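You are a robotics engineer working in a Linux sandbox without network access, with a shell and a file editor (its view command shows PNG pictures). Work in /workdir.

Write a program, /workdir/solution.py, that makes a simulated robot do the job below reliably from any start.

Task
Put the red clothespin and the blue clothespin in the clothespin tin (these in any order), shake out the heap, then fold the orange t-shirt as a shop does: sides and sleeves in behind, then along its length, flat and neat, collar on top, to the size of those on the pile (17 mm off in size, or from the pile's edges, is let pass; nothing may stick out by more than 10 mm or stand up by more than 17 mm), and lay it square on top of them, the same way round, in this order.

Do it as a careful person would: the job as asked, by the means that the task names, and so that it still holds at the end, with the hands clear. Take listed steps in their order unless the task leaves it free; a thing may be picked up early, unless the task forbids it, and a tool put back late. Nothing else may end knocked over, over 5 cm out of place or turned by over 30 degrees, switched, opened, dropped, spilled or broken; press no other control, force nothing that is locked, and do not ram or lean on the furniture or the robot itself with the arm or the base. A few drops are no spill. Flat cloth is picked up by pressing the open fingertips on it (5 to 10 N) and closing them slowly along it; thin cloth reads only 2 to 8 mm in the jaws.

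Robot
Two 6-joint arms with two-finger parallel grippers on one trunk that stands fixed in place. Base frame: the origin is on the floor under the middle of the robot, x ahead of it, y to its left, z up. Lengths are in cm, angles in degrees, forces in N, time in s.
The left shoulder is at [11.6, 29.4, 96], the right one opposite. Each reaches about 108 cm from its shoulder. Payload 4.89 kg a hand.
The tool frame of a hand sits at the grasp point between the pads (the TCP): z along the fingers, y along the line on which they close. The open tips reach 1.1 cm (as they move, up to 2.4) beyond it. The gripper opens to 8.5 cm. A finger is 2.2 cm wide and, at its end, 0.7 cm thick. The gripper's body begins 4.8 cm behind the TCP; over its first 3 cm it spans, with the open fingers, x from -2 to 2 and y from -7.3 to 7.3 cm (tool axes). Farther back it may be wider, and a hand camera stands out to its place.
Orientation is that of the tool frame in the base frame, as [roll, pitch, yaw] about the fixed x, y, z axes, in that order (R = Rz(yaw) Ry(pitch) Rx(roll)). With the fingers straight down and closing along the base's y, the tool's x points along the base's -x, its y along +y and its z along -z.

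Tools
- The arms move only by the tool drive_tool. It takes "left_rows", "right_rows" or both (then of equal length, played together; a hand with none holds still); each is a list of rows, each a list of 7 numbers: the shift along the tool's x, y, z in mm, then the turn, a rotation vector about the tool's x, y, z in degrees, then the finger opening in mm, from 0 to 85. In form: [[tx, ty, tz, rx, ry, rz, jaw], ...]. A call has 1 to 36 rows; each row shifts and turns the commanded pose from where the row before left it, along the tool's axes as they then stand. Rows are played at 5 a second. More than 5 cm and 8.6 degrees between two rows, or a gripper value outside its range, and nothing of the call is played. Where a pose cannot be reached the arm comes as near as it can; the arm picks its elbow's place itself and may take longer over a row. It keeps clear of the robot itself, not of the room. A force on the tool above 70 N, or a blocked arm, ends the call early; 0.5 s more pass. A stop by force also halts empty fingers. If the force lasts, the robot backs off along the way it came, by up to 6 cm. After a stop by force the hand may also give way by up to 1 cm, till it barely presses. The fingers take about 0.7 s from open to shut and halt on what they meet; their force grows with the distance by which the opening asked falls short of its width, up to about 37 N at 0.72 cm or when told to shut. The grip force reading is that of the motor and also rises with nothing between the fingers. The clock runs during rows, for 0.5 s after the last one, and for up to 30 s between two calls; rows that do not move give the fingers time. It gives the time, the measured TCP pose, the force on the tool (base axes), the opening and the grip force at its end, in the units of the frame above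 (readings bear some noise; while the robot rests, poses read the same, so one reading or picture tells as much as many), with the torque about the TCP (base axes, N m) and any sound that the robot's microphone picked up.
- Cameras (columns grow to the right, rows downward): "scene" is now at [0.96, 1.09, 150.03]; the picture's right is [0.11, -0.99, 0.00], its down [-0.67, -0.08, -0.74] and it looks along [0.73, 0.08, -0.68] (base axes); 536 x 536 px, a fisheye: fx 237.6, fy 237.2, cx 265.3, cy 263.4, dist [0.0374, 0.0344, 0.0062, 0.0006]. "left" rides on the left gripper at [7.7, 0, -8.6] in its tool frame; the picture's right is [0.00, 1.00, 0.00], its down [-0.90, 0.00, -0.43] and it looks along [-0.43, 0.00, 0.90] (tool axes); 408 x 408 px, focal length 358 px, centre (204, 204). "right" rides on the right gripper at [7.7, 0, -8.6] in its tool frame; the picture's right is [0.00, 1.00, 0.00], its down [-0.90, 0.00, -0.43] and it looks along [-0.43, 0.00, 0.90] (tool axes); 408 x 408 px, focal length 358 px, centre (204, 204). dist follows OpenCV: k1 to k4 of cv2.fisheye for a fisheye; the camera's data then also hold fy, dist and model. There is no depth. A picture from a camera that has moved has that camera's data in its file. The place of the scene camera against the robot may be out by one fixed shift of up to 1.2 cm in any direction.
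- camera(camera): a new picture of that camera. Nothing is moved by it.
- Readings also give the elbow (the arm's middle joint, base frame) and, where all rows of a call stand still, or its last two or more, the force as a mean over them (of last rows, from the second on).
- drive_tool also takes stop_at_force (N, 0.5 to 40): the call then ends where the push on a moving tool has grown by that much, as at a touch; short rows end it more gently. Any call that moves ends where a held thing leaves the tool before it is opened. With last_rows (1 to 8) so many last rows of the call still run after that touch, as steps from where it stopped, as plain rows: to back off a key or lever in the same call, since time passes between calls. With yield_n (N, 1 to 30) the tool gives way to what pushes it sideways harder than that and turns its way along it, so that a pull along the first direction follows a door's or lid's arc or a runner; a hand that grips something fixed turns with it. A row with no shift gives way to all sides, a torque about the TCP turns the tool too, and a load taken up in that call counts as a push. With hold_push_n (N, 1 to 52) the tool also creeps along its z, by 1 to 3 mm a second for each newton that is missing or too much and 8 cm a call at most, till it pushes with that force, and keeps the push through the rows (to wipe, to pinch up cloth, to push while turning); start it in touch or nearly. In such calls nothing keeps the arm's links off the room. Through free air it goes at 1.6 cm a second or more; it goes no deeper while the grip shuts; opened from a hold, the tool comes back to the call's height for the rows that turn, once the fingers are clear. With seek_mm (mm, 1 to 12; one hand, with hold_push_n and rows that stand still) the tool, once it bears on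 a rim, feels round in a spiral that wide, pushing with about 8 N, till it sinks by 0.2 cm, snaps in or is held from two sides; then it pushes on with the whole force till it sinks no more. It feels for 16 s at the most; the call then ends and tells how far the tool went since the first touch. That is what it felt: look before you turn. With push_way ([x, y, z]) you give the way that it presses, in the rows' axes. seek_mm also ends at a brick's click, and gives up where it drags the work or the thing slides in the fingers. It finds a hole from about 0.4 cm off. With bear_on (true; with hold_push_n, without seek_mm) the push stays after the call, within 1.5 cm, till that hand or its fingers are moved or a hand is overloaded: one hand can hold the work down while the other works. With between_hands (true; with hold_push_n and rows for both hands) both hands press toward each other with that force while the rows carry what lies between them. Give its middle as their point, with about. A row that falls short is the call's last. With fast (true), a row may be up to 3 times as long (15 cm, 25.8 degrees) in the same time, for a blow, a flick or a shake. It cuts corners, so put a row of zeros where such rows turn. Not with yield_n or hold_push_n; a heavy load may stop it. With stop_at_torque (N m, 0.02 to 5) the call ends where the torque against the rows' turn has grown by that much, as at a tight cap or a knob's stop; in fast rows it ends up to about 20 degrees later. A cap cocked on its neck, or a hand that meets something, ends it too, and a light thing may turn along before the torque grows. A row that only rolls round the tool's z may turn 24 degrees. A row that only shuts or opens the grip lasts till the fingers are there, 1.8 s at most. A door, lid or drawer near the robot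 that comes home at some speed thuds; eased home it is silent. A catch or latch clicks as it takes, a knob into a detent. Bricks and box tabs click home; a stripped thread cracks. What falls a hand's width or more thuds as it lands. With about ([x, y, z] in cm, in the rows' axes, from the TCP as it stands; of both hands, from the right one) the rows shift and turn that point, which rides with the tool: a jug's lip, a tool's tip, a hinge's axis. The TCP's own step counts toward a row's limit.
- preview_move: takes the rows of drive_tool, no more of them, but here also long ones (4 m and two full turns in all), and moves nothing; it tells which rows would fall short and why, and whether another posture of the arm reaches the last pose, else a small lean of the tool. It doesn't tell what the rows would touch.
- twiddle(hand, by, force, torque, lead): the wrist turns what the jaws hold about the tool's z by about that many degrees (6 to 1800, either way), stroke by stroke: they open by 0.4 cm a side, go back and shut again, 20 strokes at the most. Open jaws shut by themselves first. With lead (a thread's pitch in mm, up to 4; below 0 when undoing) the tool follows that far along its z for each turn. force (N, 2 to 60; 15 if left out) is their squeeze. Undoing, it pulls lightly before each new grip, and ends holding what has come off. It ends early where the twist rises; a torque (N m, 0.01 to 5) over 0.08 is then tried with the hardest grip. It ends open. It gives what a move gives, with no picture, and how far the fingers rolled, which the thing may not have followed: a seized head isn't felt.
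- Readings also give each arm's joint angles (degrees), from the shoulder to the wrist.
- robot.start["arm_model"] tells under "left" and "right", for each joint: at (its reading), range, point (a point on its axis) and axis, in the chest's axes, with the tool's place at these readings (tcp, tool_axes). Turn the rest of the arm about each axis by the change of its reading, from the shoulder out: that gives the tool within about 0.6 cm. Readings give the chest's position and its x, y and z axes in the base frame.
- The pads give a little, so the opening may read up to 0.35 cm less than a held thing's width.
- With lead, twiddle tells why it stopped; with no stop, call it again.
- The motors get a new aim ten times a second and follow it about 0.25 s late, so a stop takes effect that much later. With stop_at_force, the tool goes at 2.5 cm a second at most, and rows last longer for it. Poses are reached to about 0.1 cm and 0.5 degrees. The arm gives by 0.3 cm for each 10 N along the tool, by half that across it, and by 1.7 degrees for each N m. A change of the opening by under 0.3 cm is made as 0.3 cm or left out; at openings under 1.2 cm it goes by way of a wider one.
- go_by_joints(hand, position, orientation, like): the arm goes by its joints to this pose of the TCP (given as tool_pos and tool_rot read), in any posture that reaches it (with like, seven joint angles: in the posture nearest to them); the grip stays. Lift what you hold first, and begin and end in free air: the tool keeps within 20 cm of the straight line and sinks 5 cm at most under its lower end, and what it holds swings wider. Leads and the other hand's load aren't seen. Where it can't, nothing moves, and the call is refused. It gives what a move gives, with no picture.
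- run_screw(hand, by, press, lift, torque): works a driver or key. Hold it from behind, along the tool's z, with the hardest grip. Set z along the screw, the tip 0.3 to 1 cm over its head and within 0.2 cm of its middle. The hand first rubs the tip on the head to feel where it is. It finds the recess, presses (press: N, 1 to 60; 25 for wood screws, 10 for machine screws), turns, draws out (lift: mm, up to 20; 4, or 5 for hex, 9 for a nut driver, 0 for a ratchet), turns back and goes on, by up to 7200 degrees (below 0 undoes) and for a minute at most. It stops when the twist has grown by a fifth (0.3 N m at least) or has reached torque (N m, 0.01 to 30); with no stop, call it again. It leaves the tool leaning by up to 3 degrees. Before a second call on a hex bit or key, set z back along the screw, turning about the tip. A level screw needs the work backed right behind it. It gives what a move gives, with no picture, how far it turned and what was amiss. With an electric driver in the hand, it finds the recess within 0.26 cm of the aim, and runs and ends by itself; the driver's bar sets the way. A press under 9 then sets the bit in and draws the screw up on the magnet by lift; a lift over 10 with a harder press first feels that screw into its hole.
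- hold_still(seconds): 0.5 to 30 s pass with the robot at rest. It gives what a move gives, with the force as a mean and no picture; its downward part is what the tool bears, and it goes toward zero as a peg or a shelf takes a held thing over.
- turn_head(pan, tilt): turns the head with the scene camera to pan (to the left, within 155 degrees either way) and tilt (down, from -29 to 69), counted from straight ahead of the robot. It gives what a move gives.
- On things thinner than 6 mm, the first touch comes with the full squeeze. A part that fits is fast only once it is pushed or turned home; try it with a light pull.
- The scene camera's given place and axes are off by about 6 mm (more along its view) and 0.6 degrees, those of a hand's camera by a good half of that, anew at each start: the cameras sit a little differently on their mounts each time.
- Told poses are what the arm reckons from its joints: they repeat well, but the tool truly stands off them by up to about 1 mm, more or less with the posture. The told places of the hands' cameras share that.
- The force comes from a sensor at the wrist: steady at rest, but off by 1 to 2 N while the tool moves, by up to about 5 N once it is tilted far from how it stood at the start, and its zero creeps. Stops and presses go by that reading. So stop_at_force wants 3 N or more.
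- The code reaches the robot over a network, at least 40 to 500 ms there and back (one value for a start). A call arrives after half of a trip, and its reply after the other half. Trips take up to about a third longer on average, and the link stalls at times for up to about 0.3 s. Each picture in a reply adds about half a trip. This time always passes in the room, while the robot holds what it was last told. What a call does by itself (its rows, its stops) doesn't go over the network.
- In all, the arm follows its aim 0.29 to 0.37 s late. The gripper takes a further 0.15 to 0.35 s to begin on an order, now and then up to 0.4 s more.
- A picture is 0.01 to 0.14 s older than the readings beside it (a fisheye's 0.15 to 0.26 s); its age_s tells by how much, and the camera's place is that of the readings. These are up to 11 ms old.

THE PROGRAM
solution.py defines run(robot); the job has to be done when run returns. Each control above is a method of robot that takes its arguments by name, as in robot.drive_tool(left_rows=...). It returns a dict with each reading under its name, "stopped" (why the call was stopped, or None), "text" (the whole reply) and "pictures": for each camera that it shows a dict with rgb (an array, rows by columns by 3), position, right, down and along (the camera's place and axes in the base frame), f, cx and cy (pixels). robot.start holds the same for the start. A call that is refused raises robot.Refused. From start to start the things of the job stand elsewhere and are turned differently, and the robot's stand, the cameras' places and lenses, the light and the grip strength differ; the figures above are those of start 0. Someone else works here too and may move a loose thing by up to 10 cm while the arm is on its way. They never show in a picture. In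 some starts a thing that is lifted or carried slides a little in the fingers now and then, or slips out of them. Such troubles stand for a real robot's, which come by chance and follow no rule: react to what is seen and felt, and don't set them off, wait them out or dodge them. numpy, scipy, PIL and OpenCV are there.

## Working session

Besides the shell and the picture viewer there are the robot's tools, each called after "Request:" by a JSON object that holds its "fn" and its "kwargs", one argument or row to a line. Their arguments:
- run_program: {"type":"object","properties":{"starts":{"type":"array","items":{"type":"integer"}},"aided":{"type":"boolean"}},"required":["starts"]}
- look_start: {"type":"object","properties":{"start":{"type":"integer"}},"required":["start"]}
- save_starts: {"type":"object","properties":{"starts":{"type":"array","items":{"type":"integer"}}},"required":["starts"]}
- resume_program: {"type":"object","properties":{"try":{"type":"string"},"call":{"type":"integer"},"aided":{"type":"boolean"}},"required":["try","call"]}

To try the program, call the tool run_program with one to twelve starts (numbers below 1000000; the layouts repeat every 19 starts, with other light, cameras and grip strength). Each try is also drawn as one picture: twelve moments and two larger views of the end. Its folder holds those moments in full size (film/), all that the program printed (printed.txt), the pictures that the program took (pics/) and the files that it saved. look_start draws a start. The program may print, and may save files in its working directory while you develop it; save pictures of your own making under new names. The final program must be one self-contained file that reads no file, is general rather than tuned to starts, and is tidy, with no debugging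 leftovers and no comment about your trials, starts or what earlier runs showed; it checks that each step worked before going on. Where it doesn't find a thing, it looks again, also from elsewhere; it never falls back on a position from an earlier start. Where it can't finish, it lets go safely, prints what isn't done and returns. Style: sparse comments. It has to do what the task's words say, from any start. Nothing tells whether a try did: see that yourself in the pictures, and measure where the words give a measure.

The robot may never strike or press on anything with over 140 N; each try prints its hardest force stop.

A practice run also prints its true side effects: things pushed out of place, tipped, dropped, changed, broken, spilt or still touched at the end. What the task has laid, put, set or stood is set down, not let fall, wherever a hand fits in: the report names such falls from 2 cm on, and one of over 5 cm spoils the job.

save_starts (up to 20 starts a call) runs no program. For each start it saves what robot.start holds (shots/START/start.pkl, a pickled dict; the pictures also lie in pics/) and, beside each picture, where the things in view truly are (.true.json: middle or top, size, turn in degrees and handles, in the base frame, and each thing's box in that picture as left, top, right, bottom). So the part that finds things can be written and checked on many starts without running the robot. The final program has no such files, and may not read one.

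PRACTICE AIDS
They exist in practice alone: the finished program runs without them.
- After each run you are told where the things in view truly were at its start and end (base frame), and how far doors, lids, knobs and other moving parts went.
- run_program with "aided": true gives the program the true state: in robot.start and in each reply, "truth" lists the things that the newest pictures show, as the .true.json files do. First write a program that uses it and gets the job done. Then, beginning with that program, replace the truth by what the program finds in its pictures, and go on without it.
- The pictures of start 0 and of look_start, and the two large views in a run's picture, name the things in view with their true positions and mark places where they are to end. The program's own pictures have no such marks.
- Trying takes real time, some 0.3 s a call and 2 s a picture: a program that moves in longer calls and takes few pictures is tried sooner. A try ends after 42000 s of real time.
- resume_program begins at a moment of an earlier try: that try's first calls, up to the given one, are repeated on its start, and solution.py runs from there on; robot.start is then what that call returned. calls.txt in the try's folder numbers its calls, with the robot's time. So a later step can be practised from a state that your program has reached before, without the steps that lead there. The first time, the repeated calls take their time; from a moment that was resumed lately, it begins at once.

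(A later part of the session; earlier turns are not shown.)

```bash
cd /workdir/dev; cat src/60_stack.py; cat e6.py; cat devmain.py
```

```text
BOARD = np.array([28.0, 24.0])
EDGE_LIMIT = 1.55
LAYING_Y = -17.0
TAKE_OPENING = 36.0
TAKE_LEAN = 22.0
BITE = 1.8
IN_VIEW = np.array([-9.0, 0.0, 24.0])


def look_down(hands, xy):
    """A picture from the right hand's camera over a place on the pile, as steep as the arm allows."""
    for lean in range(-24, 25, 6):
        rot = fingers_down(0, lean)
        tip = above(xy + (2, 0), PILE_HEIGHT) - rot @ IN_VIEW
        if hands.arms["right"].reaches(tip + [1, 0, 1], rot):
            break
    hands.travel({"right": (tip, rot, 85), "left": hands.rest("left")})
    return hands.look("right")


def see_pile(hands, middle=None):
    """The pose (middle, heading to the collar), length and width of the pile's top shirt, from right above it."""
    for _ in range(4):
        if middle is None:
            pose, length, _ = search(hands, find_pile, "pile", ["right"])
            middle = placed((length / 2, 0), pose)
        found, aimed, middle = find_pile(look_down(hands, middle)), middle, None
        if found is not None:
            pose, length, width = found
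            middle = placed((length / 2, 0), pose)
            if np.linalg.norm(middle - aimed) < 3 and 14 < width < length < 30:
                print("PILE", middle.round(2), round(pose[2], 1), round(length, 1), round(width, 1), hands.truth.get("folded blue t-shirt"))  #dbg
                return np.r_[middle, pose[2]], length, width
    raise Trouble("the pile is not where it seemed")


def push_board(hands, board, goal):
    """Slides the pile's board to a pose, with two fingertips at the edge that faces away from it."""
    shift = local(goal[:2], board)
    ahead = np.sign(shift) * (np.abs(shift) == np.abs(shift).max())
    contact = np.clip(-shift * abs(ahead @ BOARD) / 2 / (ahead @ shift), -7, 7) * (ahead == 0) - ahead * (BOARD / 2 + 1.1)
    twist = np.clip(wrap(goal[2] - board[2]), -ahead @ shift, ahead @ shift)
    start, end = placed(contact - 1.6 * ahead, board), placed(contact, np.r_[goal[:2], board[2] + twist])
    yaw = wrap(board[2] + heading(ahead))
    yaw = yaw if abs(yaw) < MAX_YAW - 15 else wrap(yaw + 180)
    lean = max((lean_of(hands.leaning("right", above(xy), yaw)[1]) @ way(yaw) for xy in (start, end)), key=abs)
    rots = [fingers_down(yaw + turned, lean) for turned in (0, twist)]
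    level = heel(rots[0])[2] - 0.35
    hands.travel({"right": (above(start, 10), rots[0], 60), "left": hands.rest("left")})
    hands.go("right", above(start, level), step=0.5, stop_at_force=6)
    if hands.tip("right")[2] < TABLE_Z + level + 0.45:
        hands.go("right", above(placed(contact, board), level), step=1)
        hands.go("right", above(end, level), rots[1], step=1.5)
    back = hands.tip("right")[:2] - 2 * unit(end - start)
    hands.move({"right": [(above(back, 1),), (above(back, 12),)]})


def carried(hold, middle, facing, pitch, droop=0.0):
    """Poses of both hands, moved as one with the fold that they hold.

    The tips pitch toward where the packet's face looks. With droop the fold's ends sink, which keeps the sides shut.
    """
    poses = {}
    for hand, (tip, rot) in hold.items():
        lean = Rotation.from_rotvec([-SIDE[hand] * droop * V.get("roll", 12), -pitch, 0], degrees=True).as_matrix()
        poses[hand] = (middle + turn(UP, facing) @ turn([0, -1, 0], pitch) @ tip, turn(UP, facing) @ lean @ turn(UP, SIDE[hand] * droop * V.get("curl", 10)) @ rot)
    return poses


def laying_route(poses, packet, long, pile, pitch):
    """Waypoints from the hold on the packet's fold to over the pile, and on until it lies there."""
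    fold = np.mean([local(tip[:2], packet)[0] for tip, _ in poses.values()])
    facing, start = packet[2] - 180, placed((long / 2, np.clip(packet[0] - 81.5, 0, 3)), packet)
    back = turn(UP, -facing)
    hold = {h: (back @ (tip - above(placed((fold, 0), packet), 0.8)), back @ rot) for h, (tip, rot) in poses.items()}
    end, over = placed((BITE - long / 2, 0), pile), placed((long / 2 - 2.5 + V.get("beyond", 3.0), 0), pile)
    low, high = PILE_HEIGHT + 1.8, PILE_HEIGHT + long - BITE - 1.8
    steps = [carried(hold, above(placed((fold + 1, 0), packet), 4), facing, 0), carried(hold, above(start, long - 4), facing + 4, TAKE_LEAN, 1)]
    for share in (0.35, 0.7, 1):
        middle = above(start + share * (over - start), high + 3.5 - 1.5 * share)
        steps.append(carried(hold, middle, facing + share * (pile[2] - facing), TAKE_LEAN + np.sqrt(share) * pitch, 1))
    for ahead, up in ((1, 1), (0.7, 0.8), (0.3, 0.45), (0.05, 0.15), (0, 0)):
        middle = above(end + ahead * (over - end), low + up * (high - low))
        steps.append(carried(hold, middle, pile[2], TAKE_LEAN + pitch + 8 * (1 - up), min(V.get("droop", 0.2) + 1.5 * up, 1)))
    return {h: [step[h] for step in steps] for h in HANDS}


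def plan_take(hands, packet, long, wide, pile):
    """Poses from which the outer fingers slide along the table into the packet's fold, and a pitch to carry it at."""
    half = wide / 2 - V.get("within", 3.6)
    for skew, apart, left in itertools.product((0, 6, 12), range(26, 47, 4), range(6, -19, -3)):
        poses = {}
        for hand, splay in zip(HANDS, (left, apart - left)):
            rot = turn(UP, packet[2] - 180) @ turn([0, 1, 0], TAKE_LEAN - SIDE[hand] * skew) @ fingers_down(-90 * SIDE[hand], splay)
            level = heel(rot)[2] / 2 + abs(rot[2, 1]) * (TAKE_OPENING / 20 + 0.7) - 0.1
            poses[hand] = (above(placed((TAKE_OPENING / 20 - 0.8, -SIDE[hand] * half), packet), level) + heel(rot) / 2, rot)
        if hands.clear({h: [(tip + (0.3, 0, -0.5),), hands.lifted(h, tip, rot)] for h, (tip, rot) in poses.items()}, poses, 2.8):
            for pitch in (52, 44, 58):
                if hands.clear(laying_route(poses, packet, long, pile, pitch), poses, 2.3):
                    print("TAKE", skew, apart, left, pitch, half)  #dbg
                    return poses, pitch
            if V.get("why"): print("route", skew, apart, left)  #dbg
    raise Trouble("the folded t-shirt is out of reach")


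def lay_on_pile(hands, packet, long, wide, pile):
    """Lets the packet hang from its fold, and draws it onto the pile collar first, so that it turns face up."""
    poses, pitch = plan_take(hands, packet, long, wide, pile)
    inward = way(packet[2])
    V["peek"] = True  #dbg
    hands.pinch(poses, TAKE_OPENING, both(0.3 * inward), still=both(inward), thickness=11)
    V["peek"] = False  #dbg
    routes = laying_route({h: hands.pose(h) for h in HANDS}, packet, long, pile, pitch)
    print("LAY", {h: [(p.round(1).tolist(), lean_of(r).round().tolist(), round(yaw_of(r))) for p, r in routes[h]] for h in HANDS})  #dbg
    hands.carry({h: routes[h][:5] for h in HANDS}, step=4)
    hands.look("scene"); hands.look("left"); hands.look("right")  #dbg
    hands.carry({h: routes[h][5:] for h in HANDS}, step=2.5)
    hands.look("scene"); hands.look("left"); hands.look("right")  #dbg
    away = [(0, 0.1), (0, 0.3), (0, 0.5), (4.5, 0.8), (7, 5)]
    hands.move({h: [(hands.tip(h) + np.r_[-run * way(pile[2]), rise], None, 10 * hands.width(h) + 14) for run, rise in away] for h in HANDS}, step=2)


def see_stack(hands, middle):
    """The pose (middle, heading to the collar), length and width of the t-shirt on the pile."""
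    sight = Sight([look_down(hands, middle[:2] + (0, aside)) for aside in (4, -4)], PILE_HEIGHT + 1.0)
    laid, long, wide = squared(sight.edge, middle[2])
    show(hands, sight, None, (), "stack %.1f x %.1f" % (long, wide))  #dbg
    return np.r_[placed((long / 2, 0), laid), laid[2]], long, wide


def corners(pose, length, width):
    return placed([(u * length / 2, v * width / 2) for u in (-1, 1) for v in (1, -1)], pose)


def slide_pile(hands, pile, goal, leeway, find):
    """Pushes the pile on its board until `find` sees it at the goal; gives its pose there."""
    for _ in range(5):
        if np.abs(pile - goal)[:2].max() < leeway:
            return pile
        push_board(hands, pile, goal)
        pile = find(goal)
    raise Trouble("the pile's board does not slide into place")


def draw_near(hands, pile):
    """Slides the pile to where both hands reach over it; gives its pose there."""
    angle = min(pile[2], 14)
    goal = np.array([np.clip(pile[0] - (LAYING_Y - pile[1]) * np.tan(np.radians(pile[2] + angle) / 2), 76, 82.5), LAYING_Y, angle])
    return slide_pile(hands, pile, goal, 2.5, lambda near: see_pile(hands, near[:2])[0])


def clear_pile(hands, pile):
    """Takes the t-shirt off the pile's board, if it lies there, and lays it on the table."""
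    for _ in range(4):
        sight = hands.survey(pile[:2], level=PILE_HEIGHT)
        if not np.all(np.abs(local(sight.points, pile)) < BOARD / 2, axis=1).any():
            return
        poses = hands.plan_pinch({"left": (inset(sight, placed((4, 2), pile), 3), pile[2] + 90)})
        if poses is None:
            break
        tip, rot = poses["left"]
        hands.travel({"left": (tip + 12 * UP, rot, 40), "right": hands.rest("right")})
        hands.go("left", tip, step=0.4, stop_at_force=4)
        hands.close_on_cloth(["left"], 40, lifts=(1.5, 4.5))
        if hands.holds("left"):
            lay_in_line(hands, "left")
    raise Trouble("the t-shirt does not come off the pile")


def stack(hands, packet, home, size):
    """Lays the folded t-shirt on the pile and slides the pile back to where it stood.

    A shirt that does not lie right is taken off again while there is time to fold it anew.
    """
    pile = home = see_pile(hands, home[:2])[0]
    try:
        pile = draw_near(hands, home)
        lay_on_pile(hands, *packet, pile)
        V.get("after", lambda *_: 0)(hands, pile, size)  #dbg
        laid, *found = see_stack(hands, pile)
        misses = local(corners(laid, *found), pile) - corners(np.zeros(3), *size)
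        print("STACK", np.round(found, 1), misses.round(1).tolist(), hands.truth.get("orange t-shirt"))  #dbg
        square = np.abs(misses).max() < EDGE_LIMIT and np.abs(found - size).max() < SIZE_LIMIT
        if not square and time_left(hands):
            raise Trouble("the t-shirt does not lie square on the pile")
    except Trouble:
        lay_down(hands)
        clear_pile(hands, pile)
        slide_pile(hands, see_pile(hands, pile[:2])[0], home, 1.2, lambda near: see_pile(hands, near[:2])[0])
        raise

    def beneath(near):
        shirt = see_stack(hands, near)[0]
        return np.r_[placed(local(pile[:2], laid), shirt), shirt[2] + pile[2] - laid[2]]

    slide_pile(hands, pile, home, 1.2, beneath)
    if not square:
        raise Trouble("the t-shirt does not lie square on the pile")


VARIANTS = [
    dict(), dict(tilt=8, brush=0.25), dict(rub=3, rise=-0.4),
    dict(tilt=8, hem_tilt=14), dict(fold_lean=20, level=1.6), dict(tilt=8, hem_inset=2.4),
    dict(brush=0.25, hem_tilt=14), dict(tilt=8, rub=3), dict(rise=-0.4),
    dict(tilt=8, fold_lean=20, level=1.6), dict(brush=0.7, hem_inset=2.4), dict(tilt=8)]


def report(h, pile, length, width, tag):
    laid, long, wide = see_stack(h, pile)
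    print("MISSES", tag, round(long, 1), round(wide, 1), local(laid[:2], pile).round(1), round(laid[2] - pile[2], 1), (local(corners(laid, long, wide), pile) - corners(np.zeros(3), length, width)).round(1).tolist())
    return round(long, 1), round(wide, 1), local(laid[:2], pile).round(1).tolist(), round(laid[2] - pile[2], 1)


def pat(h, pile):
    poses = [h.plan_pinch({"right": (placed((u, 0), pile), pile[2] + 90)})["right"] for u in (5, 0, -5.5)]
    h.travel({"right": (poses[0][0] + 12 * UP, poses[0][1], 70), "left": h.rest("left")})
    h.move({"right": [(tip + (PILE_HEIGHT + z) * UP, rot) for tip, rot in poses for z in (6, 6, 2.5, 1.5, 1.2, 1.2, 6)]})


def after(h, pile, size):
    length, width = size - 0.45
    RESULT.append(report(h, pile, length, width, "laid"))
    print("TRUTH", h.truth.get("orange t-shirt"))
    pat(h, pile)


RESULT = []
whole_job = run


def experiment(robot, k):
    V.update(dict(limit=4.0, wall=6500, retry_wall=5000, rounds=12, after=after)); V.update(VARIANTS[k % 12]); print(V)
    whole_job(robot)
    return RESULT

import sys, traceback
STARTS=[[51.56, 47.58, 108.7], [48.02, 35.55, 104.77], [46.96, 37.92, 108.81], [49.77, 42.37, 105.94], [44.55, 42.95, 105.82], [50.48, 53.3, 101.81], [60.03, 42.79, 105.07], [62.37, 47.93, 101.67], [62.48, 46.49, 103.58], [46.52, 39.58, 101.62], [54.48, 51.62, 110.63], [52.68, 53.24, 102.97], [57.72, 45.57, 107.72], [50.66, 42.48, 109.15], [60.19, 44.39, 104.46], [60.28, 47.09, 107.26], [51.66, 47.24, 103.86], [49.25, 50.39, 108.47], [44.63, 44.69, 105.59]]
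def run(robot):
    real=sys.stdout; sys.stdout=open('log.txt','w',buffering=1)
    k=int(np.argmin(np.linalg.norm(np.array(STARTS)-robot.start['left_tool_pos'],axis=1)))
    try:
        experiment(robot,k)
    except BaseException as e:
        traceback.print_exc(file=sys.stdout); print('EXC',repr(e)[:150],file=real)
    finally:
        sys.stdout.flush(); sys.stdout=real
```

```bash
cd /workdir/dev; cat src/50_fold.py
```

```text
STRIP_X = 84.0
SIZE_LIMIT = 1.4
HEM_OPENING = 30.0


def fold_route(hands, poses, shifts, crease, inward, level, bend, arch, run):
    """Routes that lay what the hands pinch over the crease and then run on out of it, or None.

    The fingers let go at the height `level`; `bend` is the length that the crease takes up.
    """
    wishes = {}
    for hand, (tip, rot) in poses.items():
        start = (tip - heel(rot))[:2] + shifts[hand]
        reach = (crease - start) @ inward - bend / 2
        arc = [way(angle) for angle in (0, 45, 90, 135, 180)]
        shares = [(1 - cos) / 2 for cos, _ in arc]
        heights = [max(1 + share * (level - 1), min(0.8 * reach, arch) * sin) for share, (_, sin) in zip(shares, arc)]
        places = [above(start + heel(rot)[:2] / 2 + 2 * share * reach * inward, z) for share, z in zip(shares, heights)]
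        places[0][2] = tip[2] + 1
        places += [places[-1] + np.r_[(run + more) * inward, rise] for more, rise in ((0, V.get("rise", 0.0)), (0.5, 5))]
        leans = [lean_of(rot) + share * (-V.get("fold_lean", 35) * inward - lean_of(rot)) for share in [*shares, 1, 1]]
        wishes[hand] = [(place, yaw_of(rot), lean) for place, lean in zip(places, leans)]
    return hands.plan_route(poses, wishes)


def plan_fold(choices, route_from):
    """The first choice of poses from which the hands can go through the fold."""
    poses = next(filter(route_from, choices), None)
    if poses is None:
        raise Trouble("the fold is out of reach")
    return poses


def fold_over(hands, routes, inward):
    if routes is None:
        raise Trouble("the fold is out of reach")
    print("FOLD", {h: [(p.round(1).tolist(), lean_of(r).round().tolist(), round(yaw_of(r))) for p, r in routes[h]] for h in HANDS})  #dbg
    hands.carry({h: [(hands.tip(h) + 0.7 * UP,), routes[h][0], (), *routes[h][:-2]] for h in HANDS}, step=3)
    hands.look("left"); hands.look("right")  #dbg
    hands.move({h: [(hands.tip(h) + np.r_[run * inward, 0], None, 20) for run in (0.1, 0.2, 0.3, 0.6)] + routes[h][-2:] for h in HANDS}, step=2.2)


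def corner_near(sight, pose, corner, outward):
    """Where the cloth has the pattern's corner, in the pose's axes."""
    edge = local(sight.edge, pose)
    return edge[np.argmin(np.linalg.norm(edge - corner - 5 * unit(outward), axis=1))]


def fold_side(hands, sight, pose, side, crease, goal):
    """Draws the shirt by one side to the goal pose, and folds that side in, with its sleeve.

    The crease runs through two points given in the pose's axes.
    """
    start, end = placed(crease, goal)
    inward, depth = -side * square_to(unit(end - start)), V.get("fold_inset", 1.2)
    cuff, hem = (corner_near(sight, pose, *on_side(pair, side)) for pair in ((CUFF, (0.1, 1)), (HEM, (-1, 1))))
    spots = {"left": cuff + on_side((-0.5, -depth - 0.7), side), "right": hem + on_side((1.5, -depth), side)}
    grips = {h: (inset(sight, placed(spots[h], pose), depth), heading(inward), -90 * SIDE[h]) for h in HANDS}
    shifts = {h: placed(spots[h], goal) - placed(spots[h], pose) for h in HANDS}
    shifts["right"] -= 0.5 * max(HEM[1] - side * hem[1] - 0.6, 0) * inward
    print("   corners", cuff.round(1), hem.round(1), pose.round(1), goal.round(1))  #dbg
    show(hands, sight, pose, grips.values(), "fold %d" % side)  #dbg

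    def route_from(poses):
        return fold_route(hands, poses, shifts, start, inward, V.get("level", 1.9) + 0.25 * side, 0.8, 10, 3.5)

    poses = plan_fold(itertools.islice(hands.pinch_plans(grips), 0, 90, 6), route_from)
    hands.pinch(poses, V.get("fold_opening", 23), both(0.5 * inward), still=both(inward))
    fold_over(hands, route_from({h: hands.pose(h) for h in HANDS}), inward)


def fold_sides(hands, sight, pose, width):
    """Folds both sides in; gives the heading of the strip that is left.

    The strip narrows toward the hem, so that its lower half will lie hidden behind the upper one.
    """
    marks, widths = np.array([0, 40.0]), width + np.array(V.get("narrow", (-2.2, 0.6)))
    angle = pose[2] + np.clip(92 - pose[2], -8, 8)
    x, y = placed((30, 0), pose)
    goal = np.r_[(max(STRIP_X, x + 2), y + np.clip(FLAT[1] - 0.5 - pose[1], -2, 2)) - 30 * way(angle), angle]
    fold_side(hands, sight, pose, -1, np.c_[marks, -widths / 2], goal)
    sight = hands.survey((80, 10))
    pose = sight.refined(goal)
    edge = np.polyval(side_line(sight.edge, pose, -1, 4, 37), marks)
    print("FAR EDGE off", (edge + widths / 2).round(1).tolist(), pose.round(1))  #dbg
    if np.any(np.abs(edge + widths / 2) > V.get("limit", (3.5, 2.2))):
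        raise Trouble("the first side lies askew")
    fold_side(hands, sight, pose, 1, np.c_[marks, edge + widths], pose)
    return pose[2] + heading((marks[1], (edge + widths / 2) @ (-1, 1)))


def hem_poses(hands, spots, angle):
    """Poses that pinch both side folds at the hem, so that each hand gets both layers; the best first."""
    def choices(hand, tilts, leans, yaws):
        for tilt, lean, yaw in itertools.product(tilts, leans, yaws):
            rot = turn(UP, angle - 90) @ turn([0, SIDE[hand], 0], tilt) @ fingers_down(90 + yaw, -lean)
            tip = above(spots[hand] + heel(rot)[:2] / 2, underside(rot, HEM_OPENING) - 0.15)
            balls = hands.arms[hand].balls(tip, rot)
            if balls is not None and hands.arms[hand].reaches(tip + (0.5, 0, 6), rot):
                yield 2 * abs(tilt - V.get("hem_tilt", 8)) + 0.7 * abs(lean) + abs(yaw), (tip, rot), balls

    pairs = itertools.product(choices("left", (8, 0, -6), range(0, 49, 8), (0, 15, 30)), choices("right", range(8, 33, 6), (15, 0, -15), (0,)))
    for left, right in sorted(pairs, key=lambda pair: pair[0][0] + pair[1][0]):
        if gap(left[2], right[2]) > 5.5:
            yield {"left": left[1], "right": right[1]}


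def fold_length(hands, angle, length, width):
    """Lays the hem over onto the shoulders; gives the packet's pose (middle of the fold, heading to the collar) and size."""
    sight = hands.survey((80, 10), 38, 0.5)
    strip, long, wide = squared(sight.edge, angle)
    print("STRIP", strip.round(1), long, wide, [np.round(side_line(sight.edge, strip, s, 4, 37), 3) for s in (1, -1)])  #dbg
    if abs(wide - width) > V.get("limit", SIZE_LIMIT + 0.8):
        raise Trouble("the sides are not folded to size")
    strip[:2] = placed((long - COLLAR[0], 0), strip)
    inward, edge = way(strip[2]), local(sight.edge, strip)
    spots, shifts = {}, {}
    for hand in HANDS:
        across = side_line(sight.edge, strip, -SIDE[hand], 2, 10)[1] + SIDE[hand] * (HEM_OPENING / 20 - 0.7)
        hem = np.median([0, *edge[(np.abs(edge[:, 1] - across - 1.5 * SIDE[hand]) < 1) & (edge[:, 0] < 20), 0]])
        spots[hand], shifts[hand] = placed((hem + V.get("hem_inset", 1.6), across), strip), -0.5 * max(hem - 0.6, 0) * inward
        print("   hem", hand, round(hem, 1), round(across, 1))  #dbg
    show(hands, sight, strip, [(xy, strip[2] + 90) for xy in spots.values()], "length")  #dbg

    def route_from(poses):
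        return fold_route(hands, poses, shifts, placed((COLLAR[0] - length, 0), strip), inward, 3.0, V.get("bend", 1.6), 15, 1.5)

    poses = plan_fold(itertools.islice(hem_poses(hands, spots, strip[2]), 0, 60, 3), route_from)
    middle = {h: SIDE[h] * square_to(inward) for h in HANDS}
    V["peek"] = True  #dbg
    hands.pinch(poses, HEM_OPENING, both(0.5 * inward), 0.3, still=middle)
    V["peek"] = False  #dbg
    fold_over(hands, route_from({h: hands.pose(h) for h in HANDS}), inward)
    sight = hands.survey((80, 20), 34, 0.9)
    packet, long, wide = squared(sight.edge, strip[2])
    show(hands, sight, None, (), "packet %.1f x %.1f" % (long, wide))  #dbg
    if max(abs(long - length), abs(wide - width)) > V.get("limit", SIZE_LIMIT + 0.8):
        raise Trouble("the t-shirt is not folded to size")
    sides = [side_line(sight.edge, packet, side, 0.1 * long, 0.8 * long)[1] for side in (1, -1)]
    print("PACKET", packet.round(1), np.round(sides, 1))  #dbg
    return np.r_[placed((0, np.mean(sides)), packet), packet[2]], long, sides[0] - sides[1]
```

```bash
cd /workdir/dev; cat src/30_hands.py; cat src/20_sight.py
```

```text
MAX_YAW = 150.0
PINCH_FORCE = 5.5
STRETCH = 2.0
LEAN_STEPS = sorted((10.0 * np.array(step) for step in itertools.product(range(-9, 10), repeat=2)), key=np.linalg.norm)


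def both(value):
    return dict.fromkeys(HANDS, value)


def heel(rot):
    """From the lowest edge of the fingertips to their middle."""
    return 1.1 * rot[:, 0] * np.clip(rot[2, 0] / 0.15, -1, 1)


def underside(rot, opening):
    """How far the lowest edge of the open fingertips lies under their middle."""
    return 1.1 * abs(rot[2, 0]) + abs(rot[2, 1]) * (opening / 20 + 0.7)


def yaw_of(rot):
    return attitude(rot)[2]


def lean_of(rot):
    """The way in which the tips lean, as long as the lean in degrees."""
    return unit(rot[:2, 2]) * np.degrees(np.arccos(np.clip(-rot[2, 2], -1, 1)))


class Hands(Rig):
    """What the hands can do with cloth."""

    def leaning(self, hand, tip, yaw, least=0):
        """A waypoint at this yaw that leans outward just enough to reach the place."""
        arm = self.arms[hand]
        for lean in range(least, 76, 5):
            rot = fingers_down(np.clip(yaw, -MAX_YAW + 15, MAX_YAW - 15), lean, heading(tip[:2] - arm.foot))
            if arm.reaches(tip + [1.5, 0, 1], rot):
                break
        return tip, rot

    def survey(self, middle=(78, 10), height=46, level=0.3):
        """The shirt as both hand cameras see it, from either side."""
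        x = min(middle[0], 70 + 0.7 * (46 - height))
        y = np.clip(middle[1], -10, 22)
        self.travel({h: (*self.leaning(h, above((x, y + SIDE[h] * max(0.45 * height, 15)), height), -90 * SIDE[h]), 85) for h in HANDS})
        sight = Sight([self.look(h) for h in HANDS], level)
        show(self, sight)  #dbg
        return sight

    def pinch_poses(self, hand, xy, closing, yaw=0.0, care=0.6):
        """Poses with both fingertips level on the place, each with its cost.

        The best is upright, near the given yaw, and closes along the given heading; `care` weighs that last wish.
        """
        arm, choices = self.arms[hand], []
        out = xy - arm.foot
        for off in range(-180, 180, 15):
            turned = wrap(closing - 90 + off + 10) - 10
            for lean in range(-48, 49, 8):
                if abs(turned) <= (MAX_YAW if care < 1 else 182) and np.linalg.norm(out) < 94 + 0.45 * lean * (way(turned) @ unit(out)):
                    cost = 0.7 * abs(lean) + care * abs(wrap(off, 180)) + 0.3 * max(abs(turned - yaw) - 45, 0)
                    choices.append((cost, turned, lean))
        for cost, turned, lean in sorted(choices):
            rot = fingers_down(turned, lean)
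            tip = above(xy) + heel(rot)
            balls = arm.balls(tip, rot)
            if balls is not None and arm.reaches(tip + 7 * UP, rot):
                yield cost, (tip, rot), balls

    def pinch_plans(self, grips):
        """Poses for the grips at which the arms keep off each other, best first."""
        choices = [list(itertools.islice(self.pinch_poses(h, *grip), 60 if len(grips) > 1 else 1)) for h, grip in grips.items()]
        for chosen in sorted(itertools.product(*choices), key=lambda pair: sum(c[0] for c in pair)):
            if len(chosen) == 1 or gap(chosen[0][2], chosen[1][2]) > 4:
                yield {h: c[1] for h, c in zip(grips, chosen)}

    def plan_pinch(self, grips):
        return next(self.pinch_plans(grips), None)

    def leans(self, hand, tip, yaw, wanted):
        """Poses at a place that the arm reaches, the nearest to the wanted lean of the tips first."""
        arm = self.arms[hand]
        for off in LEAN_STEPS:
            lean = np.linalg.norm(wanted + off)
            rot = fingers_down(yaw, lean, heading(wanted + off)) if lean < 67 else None
            if rot is not None and np.linalg.norm(tip[:2] - 26 * rot[:2, 2] - arm.foot) < 95:
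                balls = arm.balls(tip, rot)
                if balls is not None and arm.reaches(tip + [0.4, 0, 1], rot):
                    yield off @ off, (tip, rot), balls

    def plan_pair(self, wishes):
        """Poses of both hands as near to their wishes (place, yaw, lean) as the arms allow, or None."""
        for count in (2, 25):
            choices = [list(itertools.islice(self.leans(h, *wishes[h]), count)) for h in HANDS]
            for left, right in sorted(itertools.product(*choices), key=lambda pair: pair[0][0] + pair[1][0]):
                if gap(left[2], right[2]) > 4.5:
                    return {"left": left[1], "right": right[1]}
        return None

    def plan_route(self, poses, wishes):
        """Clear routes from the poses through a row of wishes for each hand, or None."""
        routes = {h: [] for h in HANDS}
        for pair in zip(wishes["left"], wishes["right"]):
            found = self.plan_pair(dict(zip(HANDS, pair)))
            if found is None:
                return None
            for hand in HANDS:
                routes[hand].append(found[hand])
        return routes if self.clear(routes, poses, 2.5) else None

    def pressed(self, hand, force):
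        """Where to command a hand that touches the table so that it presses with this force."""
        return self.tip(hand) + self.give(hand) + UP * np.clip((self.force(hand)[2] - force) * GIVE, -0.35, 0.6)

    def stroke(self, places, openings, still=both((0, 0)), thickness=0, lifts=()):
        """Runs the jaws through the openings, one a row; the finger that lies toward `still` stays in place.

        The slight sway keeps the rows from waiting for the fingers.
        """
        tracks = {}
        for hand, tip in places.items():
            rot = self.pose(hand)[1]
            follow = np.r_[rot[:2, 1] * np.clip(2 * rot[:2, 1] @ still[hand], -1, 1), -abs(rot[2, 1])] / 20
            before = np.maximum([self.jaw[hand], *openings], thickness)
            track = [(tip + 0.04 * (-1) ** i * rot[:, 0] + (before[0] - before[i]) * follow, rot, jaw) for i, jaw in enumerate(openings)]
            tracks[hand] = track + [(track[-1][0] + lift * UP, rot, openings[-1]) for lift in lifts]
        self.play(tracks)

    def hover(self, poses, opening):
        """Brings the hands over their places; a hand that has none, and holds nothing, makes way."""
        goals = {h: (*self.lifted(h, *pose), opening) for h, pose in poses.items()}
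        if not any(self.holds(h) for h in HANDS):
            self.travel({h: goals.get(h, self.rest(h)) for h in HANDS})
        elif self.move({h: [goal] for h, goal in goals.items()}):
            raise Trouble("the arms are in each other's way")

    def close_on_cloth(self, hands, opening, **how):
        openings = [*np.arange(opening, 12, -5.5), 0, 0, 0]
        self.stroke({h: self.pressed(h, PINCH_FORCE) for h in hands}, openings, **how)

    def pinch(self, poses, opening, deeper, least=0.05, **how):
        """Presses the open fingertips on the cloth and closes them along it; a hand that gets too little tries deeper in."""
        self.hover(poses, opening)
        for heights in ((4.2,), (3, 3, 3), (3, 3, 3)):
            self.move({h: [(tip + z * UP, rot, opening) for z in (*heights, 1.5, 0.4, 0)] for h, (tip, rot) in poses.items()})
            if V.get("peek"): [self.look(h) for h in poses]  #dbg
            self.close_on_cloth(poses, opening, **how)
            if V.get("peek"): [self.look(h) for h in poses]  #dbg
            poses = {h: (tip + np.r_[deeper[h], 0], rot) for h, (tip, rot) in poses.items() if self.width(h) <= least}
            if not poses:
                return
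            print("MISSED", list(poses))  #dbg
            opening += 4
        if not all(self.holds(h) for h in poses):
            raise Trouble("the cloth is not in the fingers")

    def let_go(self, hands):
        self.stroke({h: self.tip(h) for h in hands}, (26, 26))

    def brush_off(self, outward):
        """Lets go just over the table and leaves along it, which brushes out what the fingers had gathered."""
        routes = {}
        for hand in HANDS:
            tip, rot = self.pose(hand)
            last = self.leaning(hand, above(tip[:2] + 6 * outward, 4), yaw_of(rot))[1]
            level = max(underside(rot, 26), underside(last, 26)) + V.get("brush", 0.45)
            routes[hand] = [(above(tip[:2] + run * outward, level), rot, 26) for run in (0.1, 0.2, 0.3, 0.5)]
            routes[hand] += [(above(tip[:2] + run * outward, level + rise), last) for run, rise in ((5.5, 0), (6, 3))]
        self.move(routes, step=1.6)

    def rub(self, poses, opening, shifts):
        """Presses the open fingertips on the cloth and slides them, and the cloth under them."""
        self.hover(poses, opening)
        self.move({h: [(tip + z * UP, rot) for z in (4.2, 1.5, 0.4, 0)] for h, (tip, rot) in poses.items()})
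        starts = {h: self.pressed(h, V.get("rub", PINCH_FORCE - 1) if shifts[h].any() else PINCH_FORCE + 2) for h in poses}
        ends = {h: starts[h] + np.r_[shifts[h], 0] for h in poses}
        self.move({h: [(starts[h],), (ends[h],), (ends[h] + 2.4 * UP,)] for h in poses}, step=1.2)

    def carry(self, routes, **options):
        """Moves what the hands hold, and makes sure that they still do."""
        stopped = self.move(routes, **options)
        if not all(self.holds(h) for h in routes):
            raise Trouble("the cloth slipped from the fingers")
        if stopped and "stop_at_force" not in options:
            raise Trouble(stopped)

    def pull_taut(self):
        """Draws the hands apart until the cloth is straight between them; gives their distance."""
        line = self.tip("left") - self.tip("right")
        room = (56 - np.linalg.norm(line)) / 2
        self.carry({h: [(self.tip(h) + SIDE[h] * room * unit(line),)] for h in HANDS}, step=0.5, stop_at_force=3)
        return np.linalg.norm(self.tip("left") - self.tip("right")) - STRETCH

    def shake(self, places):
        swings = [np.array([-3.0, 0, -2.0]) * k for k in (0, 2, 2, 0, 0, 2, 2, 0, 0)]
        self.play({h: [(tip + swing, self.pose(h)[1], 0) for swing in swings] for h, tip in places.items()}, fast=True)
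        if not all(self.holds(h) for h in places):
            raise Trouble("the cloth slipped from the fingers")


def show(rig, sight, pose=None, marks=(), text=""):  #dbg
    im = np.clip(sight.rgb, 0, 255).astype(np.uint8); px = lambda xy: np.round(sight.grid.cells(np.asarray(xy)[..., :2])[..., ::-1]).astype(np.int32)  #dbg
    if pose is not None:  #dbg
        for p, d in zip(px(placed(SEAM, pose)), sight.misfit(pose)[0]): cv2.circle(im, tuple(map(int, p)), 1, (0, 255, 0) if d < 1 else (255, 0, 255), -1)  #dbg
    for xy, closing, *_ in marks: cv2.polylines(im, [px([xy + 1.4 * way(closing), xy - 1.4 * way(closing)])], 0, (0, 255, 255), 2)  #dbg
    cv2.putText(im, "%.0fs A%.0f %s" % (rig.now["t"], sight.area, text), (130, 75), 0, 0.55, (255, 255, 0), 1)  #dbg
    cv2.imwrite("top_%03d.png" % rig.shots, im[55:, 20:420, ::-1] if sight.middle[1] > -8 else im[55:, 190:, ::-1]); print("SIGHT", rig.shots, round(sight.area), sight.whole, text, flush=True)  #dbg


# Half the shirt's outline: along it from the hem, and across from its middle.
HEM, ARMPIT, CUFF_LOW, CUFF, SHOULDER, COLLAR_BASE, COLLAR = np.array(
    [(0, 16), (24.8, 16), (22.5, 19.2), (30.4, 25.7), (38.4, 14.7), (42, 7.2), (43.4, 6)])
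HALF = np.array([(0, 0), HEM, ARMPIT, CUFF_LOW, CUFF, SHOULDER, COLLAR_BASE, COLLAR, (42.3, 3.5), (41.9, 0)])
PILE_HEIGHT = 4.5


def square_to(v):
    """The direction a quarter turn to the left."""
    return np.stack([-v[..., 1], v[..., 0]], -1)


def placed(points, pose):
    along = way(pose[2])
    return pose[:2] + np.asarray(points, float) @ np.array([along, square_to(along)])


def local(points, pose):
    along = way(pose[2])
    return (np.asarray(points, float) - pose[:2]) @ np.array([along, square_to(along)]).T


def resampled(loop, spacing, smooth=1):
    """Evenly spaced points of a closed line, with their outward normals."""
    loop = loop if cv2.contourArea(loop.astype(np.float32), True) > 0 else loop[::-1]
    loop = np.vstack([loop, loop[:1]])
    run = np.r_[0, np.cumsum(np.linalg.norm(np.diff(loop, axis=0), axis=1))]
    marks = np.arange(spacing / 2, run[-1], spacing)
    points = np.stack([np.interp(marks, run, values) for values in loop.T], -1)
    return points, square_to(unit(np.roll(points, smooth, 0) - np.roll(points, -smooth, 0)))


def outline_of(mask, grid):
    loop = max(cv2.findContours(mask.astype(np.uint8), cv2.RETR_EXTERNAL, cv2.CHAIN_APPROX_NONE)[0], key=len)
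    edge, normal = resampled(ndimage.gaussian_filter1d(grid.place(loop[:, 0, ::-1]), 1, axis=0, mode="wrap"), 0.4, 2)
    return edge + 0.5 * grid.cell * normal, normal


PATTERN = np.vstack([HALF, HALF[-2:0:-1] * [1, -1]])
PATTERN_AREA = cv2.contourArea(PATTERN.astype(np.float32))
SEAM, SEAM_NORMAL = resampled(PATTERN, 0.8)


def orange(rgb):
    red, blue, _ = tints(rgb)
    return (red > 0.3) & (red - blue > 0.7) & (blue < -0.1 - 0.3 * red)


class Sight:
    """The shirt's outline on a level plane: what every picture that shows a place takes for cloth."""

    grid = Grid((52, *TABLE[1:]))

    def __init__(self, pictures, height=0.3):
        grid = self.grid
        cloth, plain, shown = np.ones(grid.shape, bool), np.zeros(grid.shape, bool), np.zeros(grid.shape, bool)
        self.rgb = np.zeros((*grid.shape, 3), np.float32)  #dbg
        for picture in pictures:
            rgb, seen = grid.view(picture, height)
            self.rgb[seen] = np.where(shown[seen, None], (self.rgb[seen] + rgb[seen]) / 2, rgb[seen])  #dbg
            rgb = cv2.GaussianBlur(rgb, (0, 0), 0.7)
            dyed = orange(rgb) & seen
            parts = blobs(morph(dyed, cv2.MORPH_OPEN, 2), 25 / grid.cell ** 2)
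            near = morph(morph(sum(parts, np.zeros(grid.shape)), cv2.MORPH_CLOSE, 22), cv2.MORPH_DILATE, 2)
            inside = morph(near, cv2.MORPH_ERODE, 3)
            cloth &= ~seen | (near & dyed) | (inside & (tints(rgb)[0] > -0.03))
            plain |= dyed
            shown |= seen
        found = blobs(morph(cloth & shown, cv2.MORPH_OPEN, 1), 60 / grid.cell ** 2)
        if not found:
            raise Trouble("the t-shirt is not in view")
        self.mask = ndimage.binary_fill_holes(found[0])
        self.points = grid.xy[self.mask]
        self.middle, self.area = self.points.mean(0), len(self.points) * grid.cell ** 2
        self.depth = grid.cell * (ndimage.distance_transform_edt(self.mask) - ndimage.distance_transform_edt(~self.mask))
        self.ink = grid.xy[morph((self.depth > 0.7) & cloth & ~plain, cv2.MORPH_OPEN, 1)]
        self.whole = not (morph(self.mask, cv2.MORPH_DILATE, 2) & ~shown).any()
        self.edge, self.normal = outline_of(self.mask, grid)
        self.tree = spatial.cKDTree(np.c_[self.edge, 2 * self.normal])

    def misfit(self, pose):
        """For each point of the pattern's outline, how far the nearest edge of like direction is, and which."""
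        return self.tree.query(np.c_[placed(SEAM, pose), 2 * placed(SEAM_NORMAL, pose * [0, 0, 1])])

    def refined(self, pose):
        for reach in (3, 2, 2, 1.5, 1.2, 1, 1, 1):
            distance, nearest = self.misfit(pose)
            points, normal = placed(SEAM, pose), self.normal[nearest]
            weight = np.exp(-0.5 * (distance / reach) ** 2)[:, None]
            rows = weight * np.c_[normal, np.radians((square_to(points - pose[:2]) * normal).sum(1))]
            misses = weight[:, 0] * ((self.edge[nearest] - points) * normal).sum(1)
            pose = pose + np.linalg.solve(rows.T @ rows + 0.02 * np.eye(3), rows.T @ misses)
        return pose

    def beyond(self, pose):
        """The area of cloth that lies outside the pattern."""
        corners = np.round(self.grid.cells(placed(PATTERN, pose))[:, ::-1]).astype(np.int32)
        rest = cv2.polylines(cv2.fillPoly(self.mask.astype(np.uint8), [corners], 0), [corners], True, 0, 10)
        return rest.sum() * self.grid.cell ** 2

    def fits(self):
        """Poses (hem's middle, heading to the collar) at which the pattern follows the edge, best first."""
        guesses = []
        for angle in range(0, 360, 6):
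            spin = np.array([0, 0, angle])
            i, j = np.nonzero(self.normal[::2] @ placed(SEAM_NORMAL, spin).T > 0.96)
            shifts = self.edge[::2][i] - placed(SEAM, spin)[j] - self.middle
            votes = ndimage.gaussian_filter(np.histogram2d(*shifts.T, 100, [(-50, 50)] * 2)[0], 1)
            peaks = np.argwhere((votes == ndimage.maximum_filter(votes, 7)) & (votes > 0.8 * votes.max()))
            guesses += [(votes[tuple(peak)], np.r_[self.middle + peak - 49.5, angle]) for peak in peaks]
        scored = []
        for _, pose in sorted(guesses, key=lambda guess: -guess[0])[:30]:
            pose = self.refined(pose)
            if all(np.abs(placed(PATTERN, pose) - placed(PATTERN, other)).max() > 3 for _, other in scored):
                scored.append((0.8 * np.exp(-self.misfit(pose)[0] ** 2).sum() - 0.1 * self.beyond(pose), pose))
        return sorted(scored, key=lambda fit: -fit[0])


def extent(edge, angle):
    """The rectangle round an outline: its pose (middle of the near end, heading), length and width."""
    points = local(edge, np.array([0, 0, angle]))
    low, high = points.min(0), points.max(0)
    return np.r_[placed((low[0], (low[1] + high[1]) / 2), np.array([0, 0, angle])), angle], *(high - low)


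def side_line(edge, pose, side, start, end):
    """Slope and offset of the straight line along one side of an outline, in the pose's axes."""
    along, across = local(edge, pose).T
    chosen = (along > start) & (along < end) & (side * across > 3)
    if chosen.sum() < 8:
        raise Trouble("the cloth has no straight side")
    return stats.siegelslopes(across[chosen], along[chosen])[:2]


def squared(edge, angle):
    """The rectangle round a folded shirt that runs with its two sides."""
    pose, length, _ = extent(edge, angle)
    slope = np.mean([side_line(edge, pose, side, 0.12 * length, 0.8 * length)[0] for side in (1, -1)])
    return extent(edge, angle + np.degrees(np.arctan(slope)))


def find_pile(picture):
    """The top shirt of the pile: its pose (middle of the fold, heading to the collar), length and width, or None."""
    grid = Grid()
    rgb, seen = grid.view(picture, PILE_HEIGHT - 1.1)
    red, blue, _ = tints(cv2.GaussianBlur(rgb, (0, 0), 0.7))
    found = blobs(morph((blue - red > 0.42) & (blue > 0.05) & seen, cv2.MORPH_CLOSE, 2), 150 / grid.cell ** 2)
    if not found:
        return None
    edge = outline_of(ndimage.binary_fill_holes(found[0]), grid)[0]
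    _, sides, angle = cv2.minAreaRect(edge.astype(np.float32))
    ends = [squared(edge, wrap(angle + 90 * (sides[0] < sides[1]) + half)) for half in (0, 180)]

    def notch(end):
        along, across = local(edge, end[0]).T
        return end[1] - along[np.abs(across) < 1.5].max()

    return max(ends, key=notch)
```

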